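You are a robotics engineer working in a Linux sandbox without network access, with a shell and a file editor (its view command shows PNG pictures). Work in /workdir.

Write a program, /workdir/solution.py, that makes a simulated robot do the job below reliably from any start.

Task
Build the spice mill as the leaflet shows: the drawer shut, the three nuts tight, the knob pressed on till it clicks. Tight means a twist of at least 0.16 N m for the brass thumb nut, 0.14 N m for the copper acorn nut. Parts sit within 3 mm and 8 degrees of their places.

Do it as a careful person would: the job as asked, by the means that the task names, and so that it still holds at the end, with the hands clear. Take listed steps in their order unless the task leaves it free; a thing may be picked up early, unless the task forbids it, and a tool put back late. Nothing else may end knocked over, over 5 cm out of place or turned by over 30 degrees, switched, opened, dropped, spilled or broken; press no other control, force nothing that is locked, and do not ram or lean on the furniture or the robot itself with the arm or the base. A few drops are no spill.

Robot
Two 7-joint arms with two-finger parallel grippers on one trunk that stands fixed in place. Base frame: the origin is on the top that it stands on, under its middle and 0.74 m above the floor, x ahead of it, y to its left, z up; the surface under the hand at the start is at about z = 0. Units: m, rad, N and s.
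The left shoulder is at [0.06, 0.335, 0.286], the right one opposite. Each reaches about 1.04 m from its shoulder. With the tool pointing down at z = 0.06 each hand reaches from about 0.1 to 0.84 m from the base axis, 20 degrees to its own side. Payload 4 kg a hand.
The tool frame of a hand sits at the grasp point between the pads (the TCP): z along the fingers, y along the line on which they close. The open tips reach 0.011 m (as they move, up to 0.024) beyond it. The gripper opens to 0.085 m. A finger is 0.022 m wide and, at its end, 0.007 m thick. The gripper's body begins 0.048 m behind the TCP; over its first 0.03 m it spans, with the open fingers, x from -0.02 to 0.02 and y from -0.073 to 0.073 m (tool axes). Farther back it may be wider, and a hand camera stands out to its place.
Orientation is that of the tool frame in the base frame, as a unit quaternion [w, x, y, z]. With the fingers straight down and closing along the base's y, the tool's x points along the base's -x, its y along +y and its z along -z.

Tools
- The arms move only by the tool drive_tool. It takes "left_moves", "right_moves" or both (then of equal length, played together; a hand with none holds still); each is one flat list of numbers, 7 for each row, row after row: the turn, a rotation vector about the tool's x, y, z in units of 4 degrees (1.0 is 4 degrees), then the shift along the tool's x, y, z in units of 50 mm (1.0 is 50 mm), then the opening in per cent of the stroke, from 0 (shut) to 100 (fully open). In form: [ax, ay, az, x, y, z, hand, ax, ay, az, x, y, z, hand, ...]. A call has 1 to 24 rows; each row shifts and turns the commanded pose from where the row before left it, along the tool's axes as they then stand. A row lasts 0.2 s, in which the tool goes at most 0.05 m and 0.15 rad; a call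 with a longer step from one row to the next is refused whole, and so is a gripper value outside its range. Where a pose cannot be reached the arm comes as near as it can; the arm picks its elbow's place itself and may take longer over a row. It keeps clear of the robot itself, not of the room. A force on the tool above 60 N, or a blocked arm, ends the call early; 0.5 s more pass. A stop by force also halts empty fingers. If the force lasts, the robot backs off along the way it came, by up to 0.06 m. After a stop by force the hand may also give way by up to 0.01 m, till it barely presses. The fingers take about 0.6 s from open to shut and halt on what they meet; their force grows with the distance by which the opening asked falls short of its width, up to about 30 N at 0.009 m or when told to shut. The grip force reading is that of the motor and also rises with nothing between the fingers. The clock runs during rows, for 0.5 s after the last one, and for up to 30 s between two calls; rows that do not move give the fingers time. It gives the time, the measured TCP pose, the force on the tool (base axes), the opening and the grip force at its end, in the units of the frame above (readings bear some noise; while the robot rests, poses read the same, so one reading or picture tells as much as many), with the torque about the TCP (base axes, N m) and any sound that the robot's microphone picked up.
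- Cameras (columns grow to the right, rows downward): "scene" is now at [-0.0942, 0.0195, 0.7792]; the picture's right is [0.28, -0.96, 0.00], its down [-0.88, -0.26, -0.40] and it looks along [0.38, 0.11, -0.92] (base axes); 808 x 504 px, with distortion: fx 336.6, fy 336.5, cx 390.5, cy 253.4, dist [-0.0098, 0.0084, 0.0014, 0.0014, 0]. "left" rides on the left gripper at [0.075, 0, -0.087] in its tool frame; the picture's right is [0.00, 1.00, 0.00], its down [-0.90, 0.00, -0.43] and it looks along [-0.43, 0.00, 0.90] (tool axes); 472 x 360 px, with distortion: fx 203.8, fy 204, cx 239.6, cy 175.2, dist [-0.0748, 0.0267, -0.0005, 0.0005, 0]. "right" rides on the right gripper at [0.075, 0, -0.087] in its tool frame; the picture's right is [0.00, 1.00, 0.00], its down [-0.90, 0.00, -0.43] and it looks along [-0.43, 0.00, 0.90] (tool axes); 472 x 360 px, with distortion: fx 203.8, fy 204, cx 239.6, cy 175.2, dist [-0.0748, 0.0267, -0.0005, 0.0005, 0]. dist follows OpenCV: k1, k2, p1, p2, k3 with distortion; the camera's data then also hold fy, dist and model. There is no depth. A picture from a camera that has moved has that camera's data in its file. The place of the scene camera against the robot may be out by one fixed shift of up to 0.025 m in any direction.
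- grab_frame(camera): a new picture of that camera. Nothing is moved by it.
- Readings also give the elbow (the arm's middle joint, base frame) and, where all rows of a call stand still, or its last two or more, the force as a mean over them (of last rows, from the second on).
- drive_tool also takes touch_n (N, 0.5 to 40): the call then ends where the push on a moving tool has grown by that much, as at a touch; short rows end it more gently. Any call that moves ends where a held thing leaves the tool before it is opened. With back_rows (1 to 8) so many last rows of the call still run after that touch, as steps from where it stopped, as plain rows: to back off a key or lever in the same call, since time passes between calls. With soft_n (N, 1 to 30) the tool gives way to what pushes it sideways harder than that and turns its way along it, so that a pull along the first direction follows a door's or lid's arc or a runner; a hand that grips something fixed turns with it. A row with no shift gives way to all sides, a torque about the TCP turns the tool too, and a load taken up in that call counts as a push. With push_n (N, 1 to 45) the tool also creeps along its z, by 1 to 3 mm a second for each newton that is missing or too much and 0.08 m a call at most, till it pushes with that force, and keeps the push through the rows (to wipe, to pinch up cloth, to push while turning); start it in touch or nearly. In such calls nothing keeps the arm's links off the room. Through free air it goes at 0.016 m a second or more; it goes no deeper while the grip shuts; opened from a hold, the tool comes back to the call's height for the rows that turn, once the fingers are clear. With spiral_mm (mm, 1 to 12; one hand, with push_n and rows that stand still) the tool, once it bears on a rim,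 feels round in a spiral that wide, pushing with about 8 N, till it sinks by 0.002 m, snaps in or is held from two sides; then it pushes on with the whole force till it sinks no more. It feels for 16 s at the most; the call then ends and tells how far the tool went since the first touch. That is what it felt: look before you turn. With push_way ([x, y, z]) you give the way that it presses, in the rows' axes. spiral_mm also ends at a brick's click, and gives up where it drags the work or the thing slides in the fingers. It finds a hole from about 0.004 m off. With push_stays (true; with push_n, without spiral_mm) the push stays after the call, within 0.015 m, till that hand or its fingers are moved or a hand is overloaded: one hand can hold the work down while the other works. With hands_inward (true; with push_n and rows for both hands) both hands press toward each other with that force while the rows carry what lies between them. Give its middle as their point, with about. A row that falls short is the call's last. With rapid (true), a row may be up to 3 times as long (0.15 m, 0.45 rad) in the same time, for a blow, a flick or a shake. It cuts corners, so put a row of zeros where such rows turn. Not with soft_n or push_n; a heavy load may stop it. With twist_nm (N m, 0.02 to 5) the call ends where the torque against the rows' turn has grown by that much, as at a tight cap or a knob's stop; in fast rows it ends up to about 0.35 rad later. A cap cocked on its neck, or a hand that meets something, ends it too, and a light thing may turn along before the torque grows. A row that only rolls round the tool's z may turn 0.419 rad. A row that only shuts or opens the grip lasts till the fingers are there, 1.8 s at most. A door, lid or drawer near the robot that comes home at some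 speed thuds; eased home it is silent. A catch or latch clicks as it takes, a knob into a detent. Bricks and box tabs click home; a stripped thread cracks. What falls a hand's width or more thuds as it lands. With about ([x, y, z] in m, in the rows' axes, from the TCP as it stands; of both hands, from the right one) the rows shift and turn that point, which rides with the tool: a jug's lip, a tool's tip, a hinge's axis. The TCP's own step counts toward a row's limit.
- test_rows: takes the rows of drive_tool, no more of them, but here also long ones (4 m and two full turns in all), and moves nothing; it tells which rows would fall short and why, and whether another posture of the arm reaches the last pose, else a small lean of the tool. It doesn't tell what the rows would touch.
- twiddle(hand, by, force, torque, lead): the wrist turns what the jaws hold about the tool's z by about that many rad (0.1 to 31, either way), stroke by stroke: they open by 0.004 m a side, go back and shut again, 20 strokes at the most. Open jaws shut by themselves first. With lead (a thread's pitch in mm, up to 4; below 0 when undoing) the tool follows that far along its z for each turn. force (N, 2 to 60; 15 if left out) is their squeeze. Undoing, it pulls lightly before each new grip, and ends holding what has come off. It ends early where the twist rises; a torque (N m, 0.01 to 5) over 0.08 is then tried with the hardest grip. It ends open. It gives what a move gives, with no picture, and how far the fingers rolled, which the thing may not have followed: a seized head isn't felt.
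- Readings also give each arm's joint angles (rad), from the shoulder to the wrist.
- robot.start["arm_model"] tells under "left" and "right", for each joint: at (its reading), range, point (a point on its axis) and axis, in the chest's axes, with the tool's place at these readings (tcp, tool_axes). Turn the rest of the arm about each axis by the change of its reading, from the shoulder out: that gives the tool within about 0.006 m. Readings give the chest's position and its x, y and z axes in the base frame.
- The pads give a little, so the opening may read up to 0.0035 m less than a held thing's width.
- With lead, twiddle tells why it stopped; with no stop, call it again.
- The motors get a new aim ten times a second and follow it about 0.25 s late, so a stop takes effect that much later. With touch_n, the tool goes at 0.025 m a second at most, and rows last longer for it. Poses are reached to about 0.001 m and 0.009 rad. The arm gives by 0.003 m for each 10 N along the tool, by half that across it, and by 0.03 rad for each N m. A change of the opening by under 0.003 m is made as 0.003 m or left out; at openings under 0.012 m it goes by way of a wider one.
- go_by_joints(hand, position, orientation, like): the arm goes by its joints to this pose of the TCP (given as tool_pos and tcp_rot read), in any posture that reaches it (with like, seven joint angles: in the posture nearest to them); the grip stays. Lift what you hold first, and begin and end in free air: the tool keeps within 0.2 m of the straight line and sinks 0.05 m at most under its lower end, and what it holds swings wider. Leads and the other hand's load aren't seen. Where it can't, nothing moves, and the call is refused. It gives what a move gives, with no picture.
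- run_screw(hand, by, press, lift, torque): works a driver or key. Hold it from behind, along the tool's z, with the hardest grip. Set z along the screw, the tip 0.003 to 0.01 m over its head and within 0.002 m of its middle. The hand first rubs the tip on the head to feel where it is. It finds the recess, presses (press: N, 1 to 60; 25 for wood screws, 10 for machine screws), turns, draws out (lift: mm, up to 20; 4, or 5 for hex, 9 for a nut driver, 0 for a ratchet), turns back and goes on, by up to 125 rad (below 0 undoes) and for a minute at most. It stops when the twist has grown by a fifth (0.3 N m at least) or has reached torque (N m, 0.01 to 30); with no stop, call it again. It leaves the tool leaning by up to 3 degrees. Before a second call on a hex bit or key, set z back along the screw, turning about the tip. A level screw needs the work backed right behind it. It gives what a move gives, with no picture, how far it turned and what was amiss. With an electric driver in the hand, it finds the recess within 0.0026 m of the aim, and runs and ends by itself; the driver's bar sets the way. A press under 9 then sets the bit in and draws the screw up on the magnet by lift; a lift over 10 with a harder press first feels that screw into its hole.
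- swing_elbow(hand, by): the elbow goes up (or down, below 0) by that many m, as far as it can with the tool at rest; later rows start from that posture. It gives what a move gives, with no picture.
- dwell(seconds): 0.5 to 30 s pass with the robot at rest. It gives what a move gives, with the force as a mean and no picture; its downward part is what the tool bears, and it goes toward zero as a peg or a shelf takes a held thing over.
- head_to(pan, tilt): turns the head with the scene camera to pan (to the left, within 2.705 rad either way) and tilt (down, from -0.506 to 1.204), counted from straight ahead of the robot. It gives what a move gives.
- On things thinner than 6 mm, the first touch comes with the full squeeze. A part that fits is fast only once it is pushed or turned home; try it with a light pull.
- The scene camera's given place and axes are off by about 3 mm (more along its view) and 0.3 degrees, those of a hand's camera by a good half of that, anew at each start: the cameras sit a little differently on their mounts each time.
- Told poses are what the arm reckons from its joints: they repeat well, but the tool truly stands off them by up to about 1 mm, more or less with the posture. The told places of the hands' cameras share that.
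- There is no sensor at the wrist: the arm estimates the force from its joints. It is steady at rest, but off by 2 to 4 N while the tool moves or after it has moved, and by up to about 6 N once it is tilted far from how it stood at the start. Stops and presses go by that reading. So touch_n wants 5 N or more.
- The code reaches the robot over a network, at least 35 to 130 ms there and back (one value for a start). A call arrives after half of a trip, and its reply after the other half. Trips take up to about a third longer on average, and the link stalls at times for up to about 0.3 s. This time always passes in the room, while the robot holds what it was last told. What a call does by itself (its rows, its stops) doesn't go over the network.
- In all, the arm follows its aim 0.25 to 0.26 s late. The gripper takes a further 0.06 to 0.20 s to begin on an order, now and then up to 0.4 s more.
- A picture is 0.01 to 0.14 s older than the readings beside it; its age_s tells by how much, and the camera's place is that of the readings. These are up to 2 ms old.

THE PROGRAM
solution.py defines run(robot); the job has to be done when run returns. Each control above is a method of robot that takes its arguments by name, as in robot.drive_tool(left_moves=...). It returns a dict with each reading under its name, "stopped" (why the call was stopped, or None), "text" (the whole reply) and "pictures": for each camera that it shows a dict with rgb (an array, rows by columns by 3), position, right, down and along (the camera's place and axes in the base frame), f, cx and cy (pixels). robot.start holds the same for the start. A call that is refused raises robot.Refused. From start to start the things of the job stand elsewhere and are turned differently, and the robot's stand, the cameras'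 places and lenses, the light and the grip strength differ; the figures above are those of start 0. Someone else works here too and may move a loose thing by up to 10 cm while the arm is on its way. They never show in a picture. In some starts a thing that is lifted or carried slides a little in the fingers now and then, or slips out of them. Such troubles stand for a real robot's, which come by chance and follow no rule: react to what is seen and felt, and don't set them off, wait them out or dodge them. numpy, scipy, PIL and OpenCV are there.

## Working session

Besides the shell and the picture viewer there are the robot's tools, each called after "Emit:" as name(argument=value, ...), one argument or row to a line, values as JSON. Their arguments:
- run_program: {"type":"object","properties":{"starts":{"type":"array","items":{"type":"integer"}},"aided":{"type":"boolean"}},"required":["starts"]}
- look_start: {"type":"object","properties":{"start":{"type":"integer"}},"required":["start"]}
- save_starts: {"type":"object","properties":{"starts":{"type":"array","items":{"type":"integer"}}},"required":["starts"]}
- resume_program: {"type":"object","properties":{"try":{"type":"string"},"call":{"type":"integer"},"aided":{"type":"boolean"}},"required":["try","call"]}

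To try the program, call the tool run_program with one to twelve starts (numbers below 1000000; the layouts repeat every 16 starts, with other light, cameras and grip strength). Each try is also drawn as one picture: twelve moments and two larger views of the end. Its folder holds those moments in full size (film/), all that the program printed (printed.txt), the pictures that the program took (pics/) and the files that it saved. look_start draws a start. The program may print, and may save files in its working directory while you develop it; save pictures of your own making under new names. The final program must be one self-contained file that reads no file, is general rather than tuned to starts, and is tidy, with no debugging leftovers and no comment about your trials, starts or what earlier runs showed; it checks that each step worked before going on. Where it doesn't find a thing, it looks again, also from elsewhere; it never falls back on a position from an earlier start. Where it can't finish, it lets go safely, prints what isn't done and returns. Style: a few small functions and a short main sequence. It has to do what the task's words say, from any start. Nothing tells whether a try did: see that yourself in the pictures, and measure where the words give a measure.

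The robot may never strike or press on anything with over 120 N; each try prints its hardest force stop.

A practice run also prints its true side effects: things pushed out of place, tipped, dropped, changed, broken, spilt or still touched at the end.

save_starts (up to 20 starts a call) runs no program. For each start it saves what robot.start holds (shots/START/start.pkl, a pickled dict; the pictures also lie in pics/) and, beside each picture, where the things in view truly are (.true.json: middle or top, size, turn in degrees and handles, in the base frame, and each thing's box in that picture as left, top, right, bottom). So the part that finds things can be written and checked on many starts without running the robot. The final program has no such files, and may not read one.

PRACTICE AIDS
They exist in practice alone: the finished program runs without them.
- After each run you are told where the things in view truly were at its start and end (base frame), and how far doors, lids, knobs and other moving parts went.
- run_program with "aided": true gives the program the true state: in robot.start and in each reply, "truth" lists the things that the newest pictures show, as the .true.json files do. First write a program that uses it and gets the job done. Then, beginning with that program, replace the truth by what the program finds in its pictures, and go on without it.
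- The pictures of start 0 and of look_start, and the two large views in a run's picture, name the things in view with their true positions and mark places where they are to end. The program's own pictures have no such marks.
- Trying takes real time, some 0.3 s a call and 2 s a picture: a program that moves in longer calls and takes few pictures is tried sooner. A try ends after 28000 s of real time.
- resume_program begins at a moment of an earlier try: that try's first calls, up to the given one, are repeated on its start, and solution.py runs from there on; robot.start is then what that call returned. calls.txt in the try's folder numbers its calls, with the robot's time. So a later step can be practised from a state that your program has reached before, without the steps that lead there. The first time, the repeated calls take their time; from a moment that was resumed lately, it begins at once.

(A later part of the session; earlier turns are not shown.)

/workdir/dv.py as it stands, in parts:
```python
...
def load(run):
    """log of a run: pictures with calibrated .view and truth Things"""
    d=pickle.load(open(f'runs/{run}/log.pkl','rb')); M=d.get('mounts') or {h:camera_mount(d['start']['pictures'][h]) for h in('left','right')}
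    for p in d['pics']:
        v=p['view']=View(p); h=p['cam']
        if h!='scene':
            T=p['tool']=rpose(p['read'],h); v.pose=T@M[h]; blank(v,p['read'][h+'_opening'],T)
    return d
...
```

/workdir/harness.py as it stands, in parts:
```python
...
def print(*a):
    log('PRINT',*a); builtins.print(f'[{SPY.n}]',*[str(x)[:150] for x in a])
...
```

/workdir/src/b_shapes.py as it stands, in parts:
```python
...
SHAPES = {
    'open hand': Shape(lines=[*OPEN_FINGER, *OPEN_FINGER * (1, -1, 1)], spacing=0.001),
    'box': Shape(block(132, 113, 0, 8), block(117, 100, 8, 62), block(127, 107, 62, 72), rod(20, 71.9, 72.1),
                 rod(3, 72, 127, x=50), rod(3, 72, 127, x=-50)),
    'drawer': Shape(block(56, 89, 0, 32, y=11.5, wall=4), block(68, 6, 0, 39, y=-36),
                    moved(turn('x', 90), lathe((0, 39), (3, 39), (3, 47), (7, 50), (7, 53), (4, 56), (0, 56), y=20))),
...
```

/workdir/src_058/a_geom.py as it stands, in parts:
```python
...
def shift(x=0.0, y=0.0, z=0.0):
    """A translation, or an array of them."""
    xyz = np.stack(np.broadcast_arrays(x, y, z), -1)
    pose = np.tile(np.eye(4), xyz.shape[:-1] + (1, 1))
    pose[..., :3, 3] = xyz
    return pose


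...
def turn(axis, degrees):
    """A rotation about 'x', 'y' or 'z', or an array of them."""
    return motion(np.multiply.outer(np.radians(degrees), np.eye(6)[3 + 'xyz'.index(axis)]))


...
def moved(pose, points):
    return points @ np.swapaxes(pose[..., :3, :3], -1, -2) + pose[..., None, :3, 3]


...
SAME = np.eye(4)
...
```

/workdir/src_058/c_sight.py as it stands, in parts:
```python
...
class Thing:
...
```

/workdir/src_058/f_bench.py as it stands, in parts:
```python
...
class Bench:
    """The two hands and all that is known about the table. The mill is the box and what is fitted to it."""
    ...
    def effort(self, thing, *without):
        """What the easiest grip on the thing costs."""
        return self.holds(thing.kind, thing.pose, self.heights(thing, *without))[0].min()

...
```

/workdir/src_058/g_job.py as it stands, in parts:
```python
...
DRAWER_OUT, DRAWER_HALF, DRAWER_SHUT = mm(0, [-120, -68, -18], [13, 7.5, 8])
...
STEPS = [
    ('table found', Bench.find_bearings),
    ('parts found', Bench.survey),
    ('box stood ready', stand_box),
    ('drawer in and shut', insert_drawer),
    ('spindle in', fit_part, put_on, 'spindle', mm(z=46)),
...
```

```bash
cd /workdir; cmp solution.py final_058.py; cp -r src src_058; ls runs/058_start126 runs/058_start126/film; ls runs/058_start126/pics | wc -l; ls runs/058_start121/pics | wc -l; cat mock.py; cat dv.py
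```

```text
runs/058_start126:
calls.txt
film
film.png
pics
printed.txt
solution.py

runs/058_start126/film:
00_0s.png
01_53s.png
02_117s.png
03_255s.png
04_400s.png
05_616s.png
06_842s.png
07_1040s.png
08_1285s.png
09_1764s.png
10_2171s.png
11_2663s.png
416
596
import dv
from dv import *
import traceback
HH={}
class Mock:
    class Refused(Exception): pass
    def __init__(s,n):
        s.start=pickle.load(open(f'shots/{n}/start.pkl','rb')); s.T={h:rpose(s.start,h) for h in('left','right')}; HH.update({h:Hand(s,h) for h in('left','right')}); s.w={'left':.0853,'right':.0853}; s.width=0; s.t=0
        T={}
        for m in(n,n+16):
          for c in('scene','left','right'):
            for t in json.load(open(f'shots/{m}/pics/000_{c}.true.json'))['things']:
                if not any(k[0]==t['name'] and norm(np.subtract(k[1],t['centre']))<.02 for k in T): T[t['name'],tuple(t['centre'])]=t
        s.things=[tthing(t) for t in T.values()]
        for r in SURV:
            if int(r[9:])==n: s.things=[Thing(*a) for a in pickle.load(open(f'runs/{r}/T.pkl','rb'))]
        for t in s.things:
            if t.shape.round: t.pose=rolled_level(t.pose)
    def rep(s,stopped=None):
        d=dict(stopped=stopped,text='heard: snap' if getattr(s,'pn',0)==22 else '',time=s.t)
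        for h,T in s.T.items(): d[h+'_tool_pos']=place(T); d[h+'_tcp_rot']=np.roll(Rotation.from_matrix(T[:3,:3]).as_quat(),1); d[h+'_opening']=s.w[h]; d[h+'_ft_force']=[0,0,0]; d[h+'_joint angles']=[0]*6+[HH[h].sign*HH[h].joints(T)[5]]
        return d
    def drive_tool(s,**k):
        s.pn=k.get('push_n')
        for h in s.T:
            for r in np.reshape(k.get(h+'_moves',[]),(-1,7)):
                s.T[h]=s.T[h]@motion(np.r_[r[3:6]*.05,np.radians(r[:3]*4)]); s.t+=.2
                if r[6]>0: s.w[h]=r[6]*.000853
                elif s.w[h]>s.width+.005: s.w[h]=s.width
                if k.get('push_n')==4: s.T[h][2,3]-=.0004
        s.t+=.6; return s.rep(k.get("twist_nm"))
    def go_by_joints(s,hand,position,orientation,like):
        s.T[hand]=rpose({'a_tool_pos':position,'a_tcp_rot':orientation},'a'); s.t+=6; return s.rep()
    def grab_frame(s,camera): return s.start
    def twiddle(s,hand,**k): s.w[hand]=.03; s.t+=50; return {**s.rep('rose to the torque'),'fingers rolled':30}
dv.align=lambda *a,**k:(SAME,.4)
dv.see_drawer=lambda *a:0; Thing.shown=lambda *a:999
Hand.look=lambda s:None
dv.find_leaflet=lambda v:[t for t in R.things if t.kind=='leaflet'][0]
def survey(b,*a):
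    if not b.loose and not b.mill: b.loose=[t for t in R.things if t.kind!='leaflet']
Bench.inspect=lambda *a:1; Bench.survey=survey; dv.STEPS[1]=('s',survey); dv.find_front=lambda *a:0; Hand.clicked=0
_pick=Bench.pick
def pick(b,t,c,tools):
    R.width=grips(t.kind).widths[c.argmin()%c.shape[1]]; h=_pick(b,t,c,tools); print(f"{t.kind[:4]}:{h.side[0]}{c.min():.0f}"+(f"/{180-tilt(h.pose):.0f}°" if tilt(h.pose)<179 else ''),end=' ',flush=True); return h
Bench.pick=pick
_lg=Bench.let_go
def lg(b,h,*a): R.width=0; return _lg(b,h,*a)
Bench.let_go=lg
_holds=Bench.holds; LAST=[]
def holds(b,k,p,h):
    r=_holds(b,k,p,h); LAST.append((k,p,r[0])); return r
Bench.holds=holds
def attempt(b,name,step,*a):
    try: LAST.clear(); step(b,*a); return True
    except Trouble as e:
        print('!!',name,e); k=LAST[-1][0]; L=[l for l in LAST if l[0]==k]; G=grips(k).poses; sl=np.round(np.degrees(np.arctan2(-G[:,0,2],-G[:,2,2]))).astype(int)
        for l in L[:3]: print('    ',place(l[1]).round(3),round(float(tilt(l[1]))),[sorted(set(sl[np.isfinite(c)].tolist())) for c in l[2]])
        raise SystemError
dv.attempt=attempt
for n in map(int,sys.argv[1:] if __name__=="__main__" else []):
    R=Mock(n); t0=time.time(); print(n,len(R.things),end=': ')
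    try: run(R)
    except SystemError: pass
    except Exception: print(traceback.format_exc()[-500:]); break
    print(f'sim {R.t:.0f} cpu {time.time()-t0:.0f}',flush=True)
import os; os.environ["OPENBLAS_NUM_THREADS"]="1"; os.environ["OMP_NUM_THREADS"]="1"; import cv2; cv2.setNumThreads(1)
import sys,glob,pickle,time,json
for f in sorted(glob.glob('/workdir/src/[a-y]*.py')): exec(compile(open(f).read(),f,'exec'))
from vw import gam,bgr,grid,up
np.set_printoptions(precision=4,suppress=True,linewidth=170)
NAMES={'wooden mill box':'box','small wooden drawer':'drawer','steel burr spindle':'spindle','iron burr ring':'ring','brass hopper':'hopper','brass bridge bar':'bridge','copper pillar':'pillar','steel crank':'crank','brass thumb nut':'thumb nut','copper acorn nut':'acorn nut','black crank knob':'knob','wooden parts board':'board','leaflet':'leaflet'}
def tthing(t,sg=1):
    k=NAMES[t['name']]
    if k=='leaflet': return Thing(k,shift(*t['centre'][:2])@turn('z',t['yaw'])@shift(y=-.0965))
    return Thing(k,shift(*t['centre'])@turn('z',t['yaw'])@turn('x',sg*t['tilt'])@shift(*-SHAPES[k].middle))
def draw(p,v,things,others=(),f=4,size=None,col=(0,255,0),centre=None):
    E=[expected_edges(t,v,others) for t in things]; pt=np.concatenate([e[0] for e in E]); w=np.concatenate([e[2] for e in E])
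    px=v.pixels(pt); c=v.pixels(things[0].middle if centre is None else centre)
    if size is None:
        r=max(14,1.25*max(abs((px-c).real).max(),abs((px-c).imag).max())) if len(px) else 50; size=380; f=size/2/r
    M=np.float32([[f,0,size/2-f*c.real],[0,f,size/2-f*c.imag]])
    im=cv2.warpAffine(gam(bgr(p),0.75),M,(size,size),flags=cv2.INTER_CUBIC)
    for q in (px-c)*f+size/2*(1+1j): cv2.circle(im,(int(q.real*8),int(q.imag*8)),6,col,-1,cv2.LINE_AA,3)
    return im
def label(im,s): cv2.putText(im,s,(4,16),0,0.5,(0,255,255),1,cv2.LINE_AA); return im

def rpose(d,h):
    q=list(d[h+'_tcp_rot']); T=shift(*d[h+'_tool_pos']); T[:3,:3]=Rotation.from_quat(q[1:]+q[:1]).as_matrix(); return T
def shot(s):
    d=pickle.load(open(f'shots/{s}/start.pkl','rb')); P=[d['pictures'][c] for c in('scene','left','right')]; V=[View(P[0])]
    for h,p in zip(('left','right'),P[1:]):
        v=View(p); v.pose=rpose(d,h)@camera_mount(p); V.append(v)
        blank(v,.0853,rpose(d,h))
    T={}
    for c in('scene','left','right'):
        for t in json.load(open(f'shots/{s}/pics/000_{c}.true.json'))['things']: T[t['name'],tuple(t['centre'])]=t
    return d,P,V,list(T.values())

def load(run):
    """log of a run: pictures with calibrated .view and truth Things"""
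    d=pickle.load(open(f'runs/{run}/log.pkl','rb')); M=d.get('mounts') or {h:camera_mount(d['start']['pictures'][h]) for h in('left','right')}
    for p in d['pics']:
        v=p['view']=View(p); h=p['cam']
        if h!='scene':
            T=p['tool']=rpose(p['read'],h); v.pose=T@M[h]; blank(v,p['read'][h+'_opening'],T)
    return d
def truths(pics):
    T={}
    for p in pics:
        for t in p['truth'] or []:
            if t['name'] in NAMES and not any(k[0]==t['name'] and norm(np.subtract(k[1],t['centre']))<.004 for k in T): T[t['name'],tuple(t['centre'])]=t
    return [tthing(t) for t in T.values()]
SURV=sorted([r[5:] for r in glob.glob('runs/02[34]_start*')],key=lambda r:int(r[9:]))

def blank(v,w,T): v.free &= v.clear_of(np.concatenate([moved(T, quads(grid)) for grid in hand_solids(w)[:4]]))
```

View /workdir/runs/058_start126/film.png

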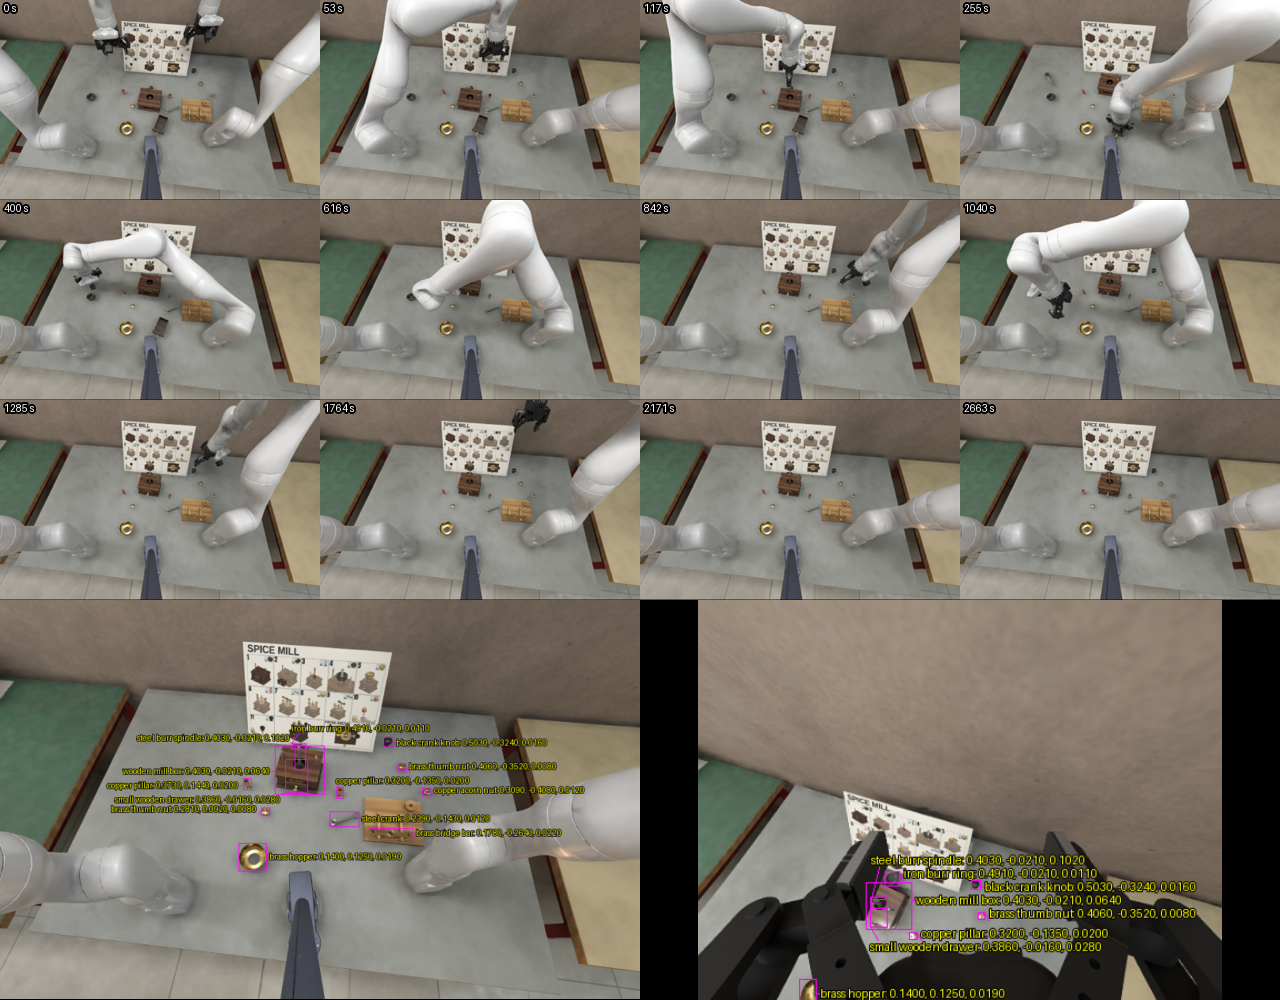

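View /workdir/runs/058_start121/film.png

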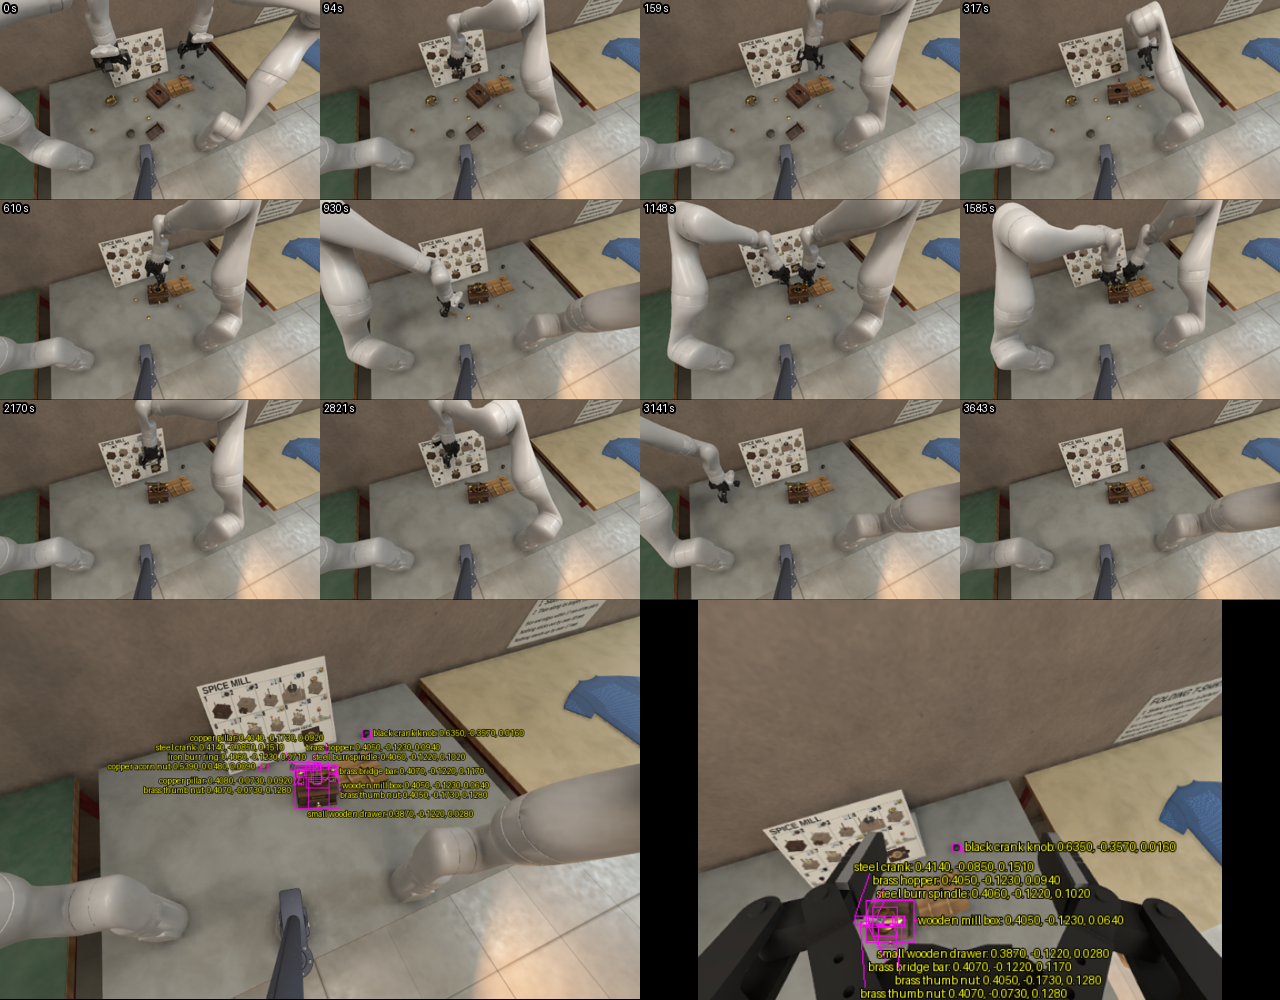

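```bash
cd /workdir && ls runs/058_start121/pics | sed -n '1,6p'; cat runs/058_start121/pics/$(ls runs/058_start121/pics | grep json | sed -n 100p) | head -c 900; echo; cat lastpics.py; cat > pl.py <<'EOF'
"""pl.py RUN t0 t1: list pictures with time, call, camera position, look point"""
import sys,json,glob,numpy as np
R='runs/'+sys.argv[1]; C=[l.split() for l in open(R+'/calls.txt') if 'grab_frame' in l]
F=[f for f in sorted(glob.glob(R+'/pics/*.json')) if '/000_' not in f]
print(len(C),len(F)); out=[]
for c,f in zip(C,F[-len(C):]):
    if float(sys.argv[2])<=float(c[1])<=float(sys.argv[3]):
        d=json.load(open(f)); p=np.array(d['position']); a=np.array(d['along']); dn=np.array(d['down'])
        z=0.9*a-0.43*dn; x=-0.43*a-0.9*dn; tcp=p-0.075*x+0.087*z
        out.append(f"{f.split('/')[-1][:5]} c{c[0]} {float(c[1]):.0f}s {tuple(int(v) for v in (1000*tcp).round())} {np.degrees(np.arccos(min(1,-z[2]/np.linalg.norm(z)))):.0f}°")
print(' | '.join(out))
EOF
python pl.py 058_start121 1650 2850
```

```text
000_left.json
000_left.png
000_right.json
000_right.png
000_scene.json
000_scene.png
{"position": [0.3802, 0.259, 0.1599], "right": [1.0, -0.0023, 0.0024], "down": [-0.0033, -0.7935, 0.6085], "along": [0.0005, -0.6085, -0.7935], "f": 203.8, "cx": 239.6, "cy": 175.2, "fy": 204.0, "dist": [-0.0748, 0.0267, -0.0005, 0.0005, 0], "model": "radial", "age_s": 0.021}
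import sys,glob
from vw import *
d=sorted(glob.glob('runs/*'))[-1]
P=pickle.load(open(d+'/pics.pkl','rb'))
if len(sys.argv)>1: P=[P[int(i)] for i in sys.argv[1:]]
cv2.imwrite('v/a.png',grid([gam(bgr(p),0.75) for p in P],min(4,len(P))))
295 295
1552_ c892 1663s (611, -375, 94) 12° | 1556_ c903 1689s (647, -383, 95) 12° | 1560_ c907 1692s (655, -347, 95) 12° | 1564_ c919 1708s (515, 46, 88) 12° | 1570_ c926 1715s (542, -27, 150) 12° | 1583_ c938 1740s (281, -665, 209) 0° | 1587_ c942 1744s (295, -399, 189) 12° | 1591_ c961 1772s (499, -591, 209) 0° | 1595_ c965 1778s (681, -462, 209) 0° | 1599_ c969 1785s (452, -324, 208) 0° | 159_l c973 1791s (266, -121, 121) 0° | 1604_ c978 1799s (160, -32, 189) 12° | 1609_ c982 1804s (645, -295, 208) 0° | 1616_ c986 1809s (266, -60, 209) 0° | 1621_ c990 1813s (555, 15, 209) 0° | 1625_ c995 1832s (405, 220, 210) 0° | 1629_ c999 1839s (269, 211, 207) 0° | 1633_ c1003 1845s (111, 157, 209) 0° | 1643_ c1009 1857s (476, 442, 211) 0° | 1647_ c1014 1868s (323, 406, 192) 12° | 1653_ c1019 1877s (19, 480, 162) 25° | 1666_ c1024 1883s (611, -373, 93) 12° | 1670_ c1028 1886s (647, -381, 94) 12° | 1674_ c1046 1914s (655, -345, 94) 12° | 1678_ c1050 1920s (515, 46, 88) 12° | 1691_ c1054 1926s (543, -28, 154) 12° | 1706_ c1058 1932s (280, -665, 209) 0° | 1710_ c1063 1941s (295, -400, 189) 12° | 1714_ c1067 1946s (499, -592, 208) 0° | 1718_ c1071 1950s (680, -464, 209) 0° | 1722_ c1075 1955s (453, -324, 209) 0° | 1727_ c1080 1974s (161, -32, 189) 12° | 1732_ c1084 1981s (645, -296, 209) 0° | 1739_ c1088 1987s (266, -60, 208) 0° | 1743_ c1093 1997s (555, 15, 209) 0° | 1747_ c1098 2009s (406, 220, 208) 0° | 1751_ c1103 2018s (269, 210, 208) 0° | 1755_ c1108 2037s (110, 156, 208) 0° | 175_l c1112 2040s (251, -120, 103) 0° | 1766_ c1122 2055s (478, 441, 211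) 0° | 1770_ c1129 2062s (323, 406, 191) 12° | 1776_ c1133 2069s (19, 480, 161) 25° | 1784_ c1139 2081s (513, 46, 90) 12° | 1788_ c1143 2088s (542, -28, 154) 12° | 1802_ c1148 2094s (279, -664, 208) 0° | 1806_ c1152 2097s (296, -399, 189) 12° | 1810_ c1171 2129s (499, -592, 209) 0° | 1814_ c1175 2137s (680, -463, 209) 0° | 1818_ c1179 2142s (452, -324, 208) 0° | 1823_ c1183 2146s (166, -77, 208) 0° | 1828_ c1187 2152s (644, -295, 208) 0° | 1835_ c1192 2163s (266, -59, 210) 0° | 1839_ c1197 2174s (554, 15, 209) 0° | 1843_ c1202 2182s (406, 219, 208) 0° | 1847_ c1206 2188s (270, 211, 209) 0° | 184_l c1210 2193s (303, -119, 104) 0° | 1851_ c1214 2197s (111, 157, 209) 0° | 1862_ c1218 2201s (478, 441, 210) 0° | 1866_ c1228 2223s (324, 407, 191) 12° | 1873_ c1232 2226s (19, 481, 162) 25° | 1886_ c1238 2239s (611, -374, 93) 12° | 1890_ c1251 2280s (648, -380, 93) 12° | 1894_ c1255 2286s (656, -346, 94) 12° | 1898_ c1260 2295s (514, 46, 89) 12° | 1906_ c1265 2304s (542, -27, 152) 12° | 1919_ c1272 2320s (281, -665, 209) 0° | 1923_ c1283 2354s (296, -399, 190) 12° | 1927_ c1287 2358s (500, -592, 209) 0° | 1931_ c1300 2375s (681, -462, 208) 0° | 1935_ c1307 2382s (452, -324, 208) 0° | 1940_ c1311 2388s (159, -31, 190) 12° | 1945_ c1315 2395s (644, -295, 208) 0° | 1953_ c1319 2400s (266, -60, 209) 0° | 1957_ c1330 2435s (555, 14, 209) 0° | 1961_ c1334 2439s (405, 221, 209) 0° | 1965_ c1347 2457s (269, 212, 207) 0° | 1969_ c1356 2466s (109, 156, 208) 0° | 1981_ c1360 2472s (475, 442, 210) 0° | 1985_ c1366 2483s (323, 406, 191) 12° | 198_r c1370 2490s (543, -371, 97) 34° | 1991_ c1375 2496s (17, 480, 162) 25° | 2004_ c1379 2500s (611, -374, 95) 12° | 2008_ c1399 2533s (648, -381, 95) 12° | 2012_ c1403 2540s (655, -346, 95) 12° | 2016_ c1407 2544s (515, 46, 89) 12° | 2022_ c1411 2549s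 (542, -27, 153) 12° | 202_r c1415 2555s (548, -373, 47) 34° | 212_r c1420 2566s (385, -110, 140) 60° | 221_r c1425 2576s (385, -110, 196) 60° | 227_r c1432 2588s (172, 81, 85) 30° | 231_r c1436 2594s (172, 81, 36) 30° | 242_r c1440 2599s (406, -118, 210) 30° | 245_r c1444 2603s (407, -119, 122) 29° | 253_r c1448 2607s (405, -119, 127) 30° | 265_l c1458 2629s (405, 189, 118) 15° | 269_l c1462 2633s (403, 192, 68) 15° | 280_l c1468 2645s (403, -125, 215) 15° | 290_l c1481 2686s (402, -125, 145) 15° | 302_r c1485 2693s (527, -140, 137) 15° | 306_r c1489 2699s (526, -140, 86) 15° | 316_r c1493 2707s (404, -180, 184) 15° | 326_r c1499 2721s (404, -182, 167) 15° | 337_l c1512 2760s (382, -186, 172) 12° | 341_l c1516 2767s (407, -198, 172) 12° | 346_l c1520 2772s (415, -148, 172) 12° | 359_r c1524 2777s (218, 298, 95) 15° | 363_r c1528 2783s (218, 299, 46) 15° | 373_r c1533 2794s (405, -68, 187) 15° | 382_r c1538 2804s (406, -69, 169) 15° | 387_r c1545 2816s (381, -60, 171) 12° | 393_r c1549 2822s (418, -94, 171) 12° | 397_r c1553 2827s (426, -57, 170) 12° | 402_r c1557 2831s (418, -295, 97) 15° | 406_r c1561 2836s (417, -293, 46) 15°
```

```bash
cd /workdir && cat > pl.py <<'EOF'
"""pl.py RUN c0 c1 [png]: list pictures (no survey ones) with call, tcp, slant"""
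import sys,json,glob,numpy as np
R='runs/'+sys.argv[1]; num=lambda f:int(f.split('/')[-1].split('_')[0]); out=[]
for f in sorted(glob.glob(R+'/pics/*.json'),key=num):
    if int(sys.argv[2])<=num(f)<=int(sys.argv[3]):
        d=json.load(open(f)); p=np.array(d['position']); a=np.array(d['along']); dn=np.array(d['down'])
        z=0.9*a-0.43*dn; x=-0.43*a-0.9*dn; tcp=p-0.075*x+0.087*z
        if abs((p+0.33*a)[2])<0.012: out.append('.'); continue
        out.append(f"| {num(f)}{f.split('_')[-1][0]} {tuple(int(v) for v in (1000*tcp).round())} {np.degrees(np.arccos(min(1,-z[2]/np.linalg.norm(z)))):.0f}° ")
print(''.join(out))
EOF
python pl.py 058_start121 760 1560
```

```text
| 822l (255, -39, 83) 0° | 826l (254, -38, 33) 0° | 835l (405, -73, 174) 0° | 851l (407, -71, 179) 0° .| 931r (416, -517, 80) 0° | 935r (416, -518, 30) 0° .| 953r (406, -123, 198) 1° | 965l (304, -250, 105) 0° | 969l (306, -249, 55) 0° | 981l (298, 30, 48) 0° | 988l (298, 30, 64) 0° | 1000r (298, 29, 81) 0° | 1004r (299, 28, 30) 0° ........| 1058r (613, -373, 96) 12° | 1062r (648, -381, 97) 12° | 1066r (657, -346, 97) 12° | 1073r (276, 39, 92) 12° | 1078r (300, 2, 90) 12° | 1083r (310, 51, 90) 12° | 1088r (299, 29, 80) 1° | 1092r (299, 29, 30) 0° ........| 1145r (613, -372, 96) 12° | 1149r (649, -379, 96) 12° | 1153r (657, -344, 96) 12° | 1158r (385, 48, 88) 12° | 1163r (409, -39, 151) 12° | 1168r (419, 58, 87) 12° | 1173r (403, 39, 84) 30° | 1177r (402, 39, 34) 30° | 1187r (382, 138, 44) 56° | 1195r (383, 137, 67) 56° | 1199r (356, 158, 90) 12° | 1205r (402, 135, 91) 12° | 1209r (378, 172, 91) 12° | 1214r (379, 147, 80) 0° | 1218r (380, 147, 31) 0° ...............| 1318r (611, -374, 95) 12° | 1323r (648, -381, 94) 12° | 1328r (631, -334, 94) 12° | 1333r (500, 80, 88) 12° | 1340r (527, 7, 151) 12° | 1351l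 (522, 81, 104) 1° | 1355l (521, 81, 53) 1° | 1368l (384, 146, 48) 20° | 1375l (385, 146, 65) 20° | 1379l (357, 134, 94) 12° | 1383l (401, 138, 95) 12° | 1387l (400, 164, 95) 12° .| 1403r (370, 155, 40) 46° | 1416r (390, 141, 46) 40° | 1425r (390, 142, 70) 40° | 1429r (358, 153, 91) 12° | 1435r (404, 130, 90) 12° | 1439r (380, 168, 90) 12° | 1444r (382, 143, 80) 0° | 1448r (381, 145, 30) 0° ...............| 1552r (611, -375, 94) 12° | 1556r (647, -383, 95) 12° | 1560r (655, -347, 95) 12° 
```

```bash
cd /workdir && for c in 969 1004 1092 1177 1218 1448; do sed -n "$c,$((c+16))p" runs/058_start121/calls.txt | awk '{printf "%s:%s%s ", $1,$2,($4=="drive_tool"?"":"("substr($4,1,4)")")}'; echo; done; grep -h 'slipped' runs/0[345]*/printed.txt | sed 's/.*the \(.*\) slipped.*/\1/' | sort | uniq -c | sort -rn
```

```text
969:1784.6(grab) 970:1785.5 971:1789.7 972:1790.5 973:1790.6(grab) 974:1791.5 975:1796.9 976:1798.3 977:1799.1 978:1799.2(grab) 979:1800.1 980:1803.5 981:1804.3 982:1804.4(grab) 983:1805.3 984:1807.7 985:1808.7 
1004:1846.1 1005:1851.6 1006:1852.4 1007:1856.0 1008:1856.8 1009:1856.9(grab) 1010:1857.8 1011:1863.2 1012:1867.4 1013:1868.2 1014:1868.3(grab) 1015:1869.1 1016:1874.7 1017:1876.1 1018:1876.9 1019:1877.0(grab) 1020:1879.4 
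1092:1997.1 1093:1997.2(grab) 1094:1998.1 1095:2003.5 1096:2008.1 1097:2008.9 1098:2009.0(grab) 1099:2009.9 1100:2015.3 1101:2016.7 1102:2017.5 1103:2017.6(grab) 1104:2030.8 1105:2031.6 1106:2036.2 1107:2037.0 1108:2037.1(grab) 
1177:2141.0 1178:2141.8 1179:2141.9(grab) 1180:2142.8 1181:2145.6 1182:2146.4 1183:2146.5(grab) 1184:2147.4 1185:2151.6 1186:2152.4 1187:2152.5(grab) 1188:2153.4 1189:2158.8 1190:2162.5 1191:2163.3 1192:2163.4(grab) 1193:2164.3 
1218:2201.3(grab) 1219:2202.2 1220:2207.7 1221:2213.1 1222:2213.9 1223:2216.1(go_b) 1224:2219.0(go_b) 1225:2219.8 1226:2221.6 1227:2222.6 1228:2222.7(grab) 1229:2223.6 1230:2225.6 1231:2226.4 1232:2226.5(grab) 1233:2227.3 1234:2232.8 
1448:2607.3(grab) 1449:2608.2 1450:2613.6 1451:2619.0 1452:2619.8 1453:2622.3(go_b) 1454:2625.2(go_b) 1455:2626.0 1456:2627.8 1457:2628.8 1458:2628.9(grab) 1459:2629.8 1460:2631.8 1461:2632.6 1462:2632.7(grab) 1463:2633.6 1464:2639.0 
     12 acorn nut
      8 thumb nut
      8 pillar
      5 drawer
      5 bridge
      4 crank
      3 ring
      3 hopper
      3 box
      2 spindle
```

```bash
cd /workdir && cat > pc.py <<'EOF'
"""pc.py RUN pic... : calls after these pictures"""
import sys,glob
R='runs/'+sys.argv[1]; L=[l.split() for l in open(R+'/calls.txt')]; C=[int(l[0]) for l in L if 'grab_frame' in l]
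N=sorted(int(f.split('/')[-1].split('_')[0]) for f in glob.glob(R+'/pics/*.json'))[3:]
for p in sys.argv[2:]:
    c=C[N.index(int(p))]; print(p,'call',c,' '.join(f"{float(b[1])-float(a[1]):.1f}"+('' if b[3]=='drive_tool' else b[3][:4]) for a,b in zip(L[c-1:c+16],L[c:c+17])))
EOF
python pc.py 058_start121 969 1004 1092 1177 1218 1448; grep 'slipped' runs/0[345]*/printed.txt | grep nut | cut -c6-70
```

```text
969 call 907 1.3 1.8 0.8 0.8 0.8 0.8 1.2 2.0 0.8 3.8 1.2 0.1grab 0.9 0.8 1.9 1.2 1.4
1004 call 942 1.3 1.0 1.0 1.2 0.8 0.6 1.0 0.9 1.5 0.9 5.4 2.6 0.8 2.2go_b 2.1go_b 0.8 3.4
1092 call 1028 1.4 0.8 1.0 1.2 1.1 1.0 0.8 1.4 0.9 5.4 2.6 0.8 2.1go_b 2.3go_b 0.8 3.4 0.8
1177 call 1112 1.4 1.2 0.8 1.0 1.2 1.0 4.8 2.8swin 0.8 0.1grab 0.8 0.8 1.6 1.0 1.7 1.2 0.1grab
1218 call 1152 0.8 0.8 1.0 1.2 1.1 1.0 0.8 1.7 1.0 5.4 2.6 0.8 2.2go_b 2.2go_b 0.8 5.4 2.2
1448 call 1379 1.3 0.8 1.2 1.4 1.0 2.4 1.0 0.9 1.6 0.8 5.4 1.6 0.8 2.2go_b 2.2go_b 0.8 5.4
032_start37/printed.txt:[715] second thumb nut on: the thumb nut 
034_start54/printed.txt:[934] acorn nut on: the acorn nut slipped
034_start54/printed.txt:[1010] acorn nut on: the acorn nut slippe
034_start54/printed.txt:[1088] acorn nut on: the acorn nut slippe
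050_start105/printed.txt:[651] acorn nut on: the acorn nut slippe
050_start96/printed.txt:[473] first thumb nut on: the thumb nut s
050_start96/printed.txt:[668] second thumb nut on: the thumb nut 
050_start98/printed.txt:[490] first thumb nut on: the thumb nut s
051_start113/printed.txt:first thumb nut on: the thumb nut slippe
051_start119/printed.txt:acorn nut on: the acorn nut slipped out 
052_start111/printed.txt:[613] first thumb nut on: the thumb nut 
052_start111/printed.txt:[1246] second thumb nut on: the thumb nu
056_start111/printed.txt:[903] second thumb nut on: the thumb nut
058_start121/printed.txt:acorn nut on: the acorn nut slipped out 
058_start121/printed.txt:acorn nut on: the acorn nut slipped out 
058_start121/printed.txt:acorn nut on: the acorn nut slipped out 
058_start121/printed.txt:acorn nut on: the acorn nut slipped out 
058_start124/printed.txt:acorn nut on: the acorn nut slipped out 
058_start125/printed.txt:acorn nut on: the acorn nut slipped out 
058_start129/printed.txt:acorn nut on: the acorn nut slipped out 
```

```bash
cd /workdir && grep -h 'pick acorn' runs/050*/log.txt runs/046*/log.txt runs/034_start54/log.txt | cut -c1-120 | awk '{print $7,$11,$13,$15}' | tr '\n' ';'; echo; grep -B6 -A2 'acorn nut slipped' runs/034_start54/log.txt runs/050_start105/log.txt -h | cut -c1-220; python - <<'EOF'
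import cv2,numpy as np
ims=[cv2.resize(cv2.imread(f'/workdir/runs/058_start121/pics/{n}.png')[110:270,160:320],(400,400),interpolation=cv2.INTER_CUBIC) for n in ('981_left','1004_right','1187_right')]
cv2.imwrite('/workdir/v1.png',np.hstack(ims))
EOF
```

```text
0.34 0. 0.0 [;0.30 0. 0.0 [;right 0 0.0208 37.1;0.32 0. 0.0 [0.6;0.33 0. 0.0 [-0.1;left 0 0.0204 37.2;0.35 0. 0.0 [;0.32 0. 0.0 [;left 0 0.0204 44.1;0.37 0. 0.0 [;0.38 0. 0.0 [-0.3;right 0 0.0208 43.8;0.32 -0.2 ] err;0.36 0. 0.0 [;right 0 0.0208 34.8;0.36 0. 0.0 [0.6;0.33 0. 0.0 [-0.2;right 0 0.0199 23.9;0.33 0. 0.0 [;0.37 0. 0.0 [0.;left 0 0.0209 38.2;0.28 -1.2 ] err;0.26 0. 0.0 [-0.1;0.27 -1. ] err;0.28 0. 0.0 [;left 0 0.0208 40.0;0.27 0. 0.0 [-0.9;0.29 0. 0.0 [-1.2;right 0 0.0208 40.0;0.26 -0. ] err;0.35 -0.4 ] err;right 0 0.0203 25.6;0.32 0. 0.0 [;0.32 0. 0.0 [;left 0 0.0208 30.6;0.35 0. 0.0 [0.8;0.32 0. 0.0 [0.1;right 0 0.0204 45.0;0.36 0. 0.0 [-0.7;0.33 0. 0.0 [-0.9;left 0 0.02 44.4;0.44 0. 0.0 [-0.7;0.43 -0.2 ] err;right 30 0.0208 35.3;0.42 0. 0.0 [-0.7;0.41 0. 0.0 [-0.6;right 0 0.0208 36.3;0.36 0. 0.0 [0.2;0.35 -0.1 ] err;right 0 0.0207 34.7;0.35 -0.9 ] err;0.39 0. 0.0 [;right 0 0.0207 26.6;0.40 -0.1 ] err;0.38 0. 0.0 [0.1;right 0 0.02 42.5;0.38 0. 0.0 [-0.8;0.40 0. 0.0 [-0.2;left 0 0.0208 42.0;0.44 0. 0.0 [-1.2;0.43 0. 0.0 [-1.6;right 30 0.0207 32.3;0.42 0. 0.0 [-0.;0.39 0. 0.0 [-0.2;right 0 0.0204 31.6;0.41 0. 0.0 [-0.5;0.38 -0.4 ] err;right 0 0.0208 30.0;0.33 0. 0.0 [;0.32 0. 0.0 [0.4;right 0 0.0208 35.1;0.39 -0. ] err;0.40 0. 0.0 [;right 0 0.0208 30.1;0.31 0. 0.0 [-0.3;0.32 0. 0.0 [-0.7;left 0 0.0208 30.5;0.29 0. 0.0 [-0.;0.30 0. 0.0 [;right 0 0.0207 28.6;0.33 0. 0.0 [-0.3;0.36 0. 0.0 [-0.3;left 0 0.0203 32.9;0.39 0. 0.0 [;0.36 0. 0.0 [;left 0 0.0207 36.1;0.36 0. 0.0 [-0.5;0.32 -0.3 ] err;left 0 0.0205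 27.8;0.31 0. 0.0 [-0.9;0.30 0. 0.0 [-1.2;right 0 0.0208 27.6;0.37 0. 0.0 [-0.8;0.35 0. 0.0 [-0.7;left 0 0.0207 23.9;0.41 -0.3 ] err;0.37 0. 0.0 [-0.9;right 0 0.0205 23.3;0.38 0. 0.0 [0.4;0.35 0. 0.0 [0.1;right 15 0.0203 33.6;0.32 0. 0.0 [-0.4;0.30 -0.6 ] err;right 0 0.0203 33.7;0.46 0. 0.0 [;0.42 0. 0.0 [;left 0 0.0208 23.9;0.29 0. 0.0 [;0.33 -0.4 ] err;right 0 0.0208 34.4;0.40 0. 1.2 [-0.3;0.27 0. 1.0 [-0.9;0.32 0. 0.4 [-1.1;0.30 -0.2 ] err;right 31 0.02 34.6;
[911 1832s p107]    fit_part crank 0.34 moved [-2.8  1.4  1. ] 4.7 err [ 0.4 -0.2  0.1] yaw -0.3 tilt 6.0/6
[911 1832s p107] STEP acorn nut on
[922 1854s p108]    pick acorn nut 0.29 moved [1.1 0.7 0. ] 0.0 err [ 1.1  0.2 -0. ]
[926 1857s p109]    pick acorn nut 0.33 moved [ 0.2 -0.4  0. ] 0.0 err [ 1.4 -0.2 -0. ]
[932 1863s p109]   pick acorn nut right cost 3.3 tilt 0 w 0.0208 F 34.4 [ 0.4717 -0.2632  0.0481]
[934 1866s p109]    drive_tool right {} [0.4204, -0.2068, 0.1084] [0.4, -0.1, 1.7] 0.0 stopped in row 7 (right hand): the held thing left the tool; the commanded pose is now the measured     
[934 1866s p109] PRINT acorn nut on: the acorn nut slipped out of the fingers
[976 1939s p117]    survey leaflet 0.50 moved [ 0.2 -0.2  0. ] 0.0 
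[996 1990s p120]   inspect acorn nut tilt 106 err [ 0.5 -0.4 -1.2] tilt 106.0/105
[996 1990s p120]   survey 14
[1002 2010s p121]    pick acorn nut 0.40 moved [-0.7  2.   0. ] 1.2 err [-0.3  1.6 -1.2] tilt 106.0/105
[1006 2014s p122]    pick acorn nut 0.27 moved [-0.7  0.7  0. ] 1.0 err [-0.9  2.4 -1.2] tilt 106.0/105
[1010 2019s p122]    drive_tool right {} [0.5523, -0.205, 0.045] [-0.7, 0.7, 0.6] 0.0 stopped in row 3 (right hand): the held thing left the tool; the commanded pose is now the measured     
[1010 2019s p122] PRINT acorn nut on: the acorn nut slipped out of the fingers
[1052 2092s p130]    survey leaflet 0.50 moved [-0.2  0.2  0. ] 0.0 
[1072 2143s p133]   inspect acorn nut tilt 91 err [ 0.5 -0.4 -0.2] tilt 90.7/105
[1072 2143s p133]   survey 14
[1076 2161s p133]    joints swing_elbow right [-0.161, 0.857, -0.201, 1.471, -0.314, 1.15, 2.34]
[1078 2162s p134]    pick acorn nut 0.32 moved [-1.6  1.3  0. ] 0.4 err [-1.1  0.9 -0.2] tilt 90.7/105
[1082 2165s p135]    pick acorn nut 0.30 moved [ 0.6 -0.2  0. ] 1.2 err [-0.5  0.7 -0.2] tilt 90.7/105
[1086 2170s p135]   pick acorn nut right cost 14.5 tilt 31 w 0.02 F 34.6 [ 0.5167 -0.2205  0.0458]
[1088 2175s p135]    drive_tool right {} [0.4537, -0.0365, 0.088] [-0.5, 1.0, 3.6] 0.0 stopped in row 20 (right hand): the held thing left the tool; the commanded pose is now the measured    
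[1088 2175s p135] PRINT acorn nut on: the acorn nut slipped out of the fingers
[1168 2326s p149]    joints swing_elbow left [-1.021, 0.075, 0.829, 2.145, -0.063, 0.949, 0.115]
[1170 2328s p149]    joints swing_elbow left [-1.054, 0.056, 0.86, 2.159, -0.056, 0.944, 0.113]
--
[631 1227s p69]   see_mill 0.38 err [-1.3  1.1 -0.7] yaw -0.1
[631 1227s p69]    fit_part crank 0.40 moved [ 1.8 -0.6 -0.2] 3.8 err [-1.   0.  -0.7] yaw 0.0 tilt 6.0/6
[631 1227s p69] STEP acorn nut on
[643 1255s p70]    pick acorn nut 0.28 moved [ 0.9 -1.2  0. ] 0.0 err [ 0.8 -0.7  0.2]
[647 1258s p71]    pick acorn nut 0.26 moved [-0.9  0.3  0. ] 0.0 err [-0.1 -0.4  0.2]
[651 1262s p71]    drive_tool left {} [0.3035, -0.2491, 0.0479] [1.8, 0.7, 0.0] 0.0 stopped in row 3 (left hand): the held thing left the tool; the commanded pose is now the measured o    
[651 1262s p71] PRINT acorn nut on: the acorn nut slipped out of the fingers
[693 1326s p79]    survey leaflet 0.46 moved [-0.1 -0.1  0. ] 0.1 
[706 1358s p82]   inspect knob tilt 0 r 0.58 err [-0.5  0.9 -0.5]
```

View /workdir/v1.png

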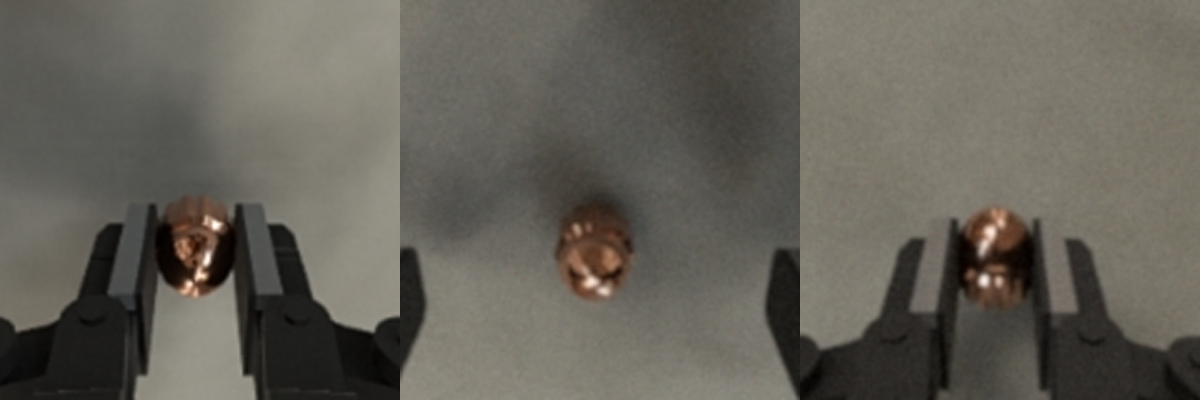

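```bash
cd /workdir && cat > hem.py <<'EOF'
import dv
from dv import *
class Rb:
    start=pickle.load(open('shots/0/start.pkl','rb'))
    class Refused(Exception): pass
B0=Bench(Rb)
def T(k,x,y,z,yaw,tl=0): return Thing(k,shift(x,y,z)@turn('z',yaw)@turn('x',tl)@shift(*-SHAPES[k].middle))
def state(leaf,box,upto,loose):
    import copy
    B=copy.copy(B0); B.fixed=[Thing('robot',SAME),Thing('leaflet',shift(*leaf[:2])@turn('z',leaf[2])@shift(y=-.0965))]
    b=shift(*box[:2])@turn('z',box[2])
    B.mill=[Thing('box',b),Thing('drawer',b@DRAWER_SHUT)]+[Thing(s[3],b@s[4]) for s in STEPS[4:upto] if s[1] is fit_part]
    B.loose=loose; return B
def s126(): return state((.605,-.08,-101),(.403,-.021,-106),5,[T('ring',.491,-.021,.011,0),T('pillar',.373,.144,.0205,0),T('pillar',.32,-.135,.0205,0),T('thumb nut',.281,.092,.0076,0),T('board',.223,-.285,.011,-100)])
def s121(yaw=14): return state((.663,-.013,-76),(.405,-.123,-91),15,[T('acorn nut',.539,.048,.009,yaw,106),T('knob',.635,-.357,.0156,0),T('board',.466,-.288,.011,-75)])
if __name__=='__main__':
    B=s126(); t=B.loose[0]; print(moved(inv(B.area),t.middle),moved(inv(B.mill[0].pose),t.middle),B.effort(t),B.effort(t,*B.mill))
    for yaw in range(0,360,20):
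        B=s121(yaw); t=B.loose[0]; print(yaw,round(B.effort(t),1),end='; ')
    print(moved(inv(B.area),t.middle))
EOF
python hem.py; python pl.py 058_start121 1560 1700; python - <<'EOF'
import cv2,numpy as np
ims=[cv2.resize(cv2.imread(f'/workdir/runs/058_start121/pics/{n}.png')[60:300,120:360],(480,480),interpolation=cv2.INTER_CUBIC) for n in ('1564_right','1570_right','1355_left')]
cv2.imwrite('/workdir/v1.png',np.hstack(ims))
EOF
```

```text
[[-0.0362 -0.0267  0.011 ]] [[-0.0243  0.0846  0.011 ]] inf 0.6473289140872236
0 5.7; 20 inf; 40 inf; 60 inf; 80 inf; 100 4.0; 120 5.6; 140 inf; 160 inf; 180 inf; 200 6.0; 220 inf; 240 inf; 260 inf; 280 inf; 300 inf; 320 inf; 340 inf; [[-0.0892 -0.0091  0.009 ]]
| 1560r (655, -347, 95) 12° | 1564r (515, 46, 88) 12° | 1570r (542, -27, 150) 12° ...............| 1666r (611, -373, 93) 12° | 1670r (647, -381, 94) 12° | 1674r (655, -345, 94) 12° | 1678r (515, 46, 88) 12° | 1691l (543, -28, 154) 12° 
```

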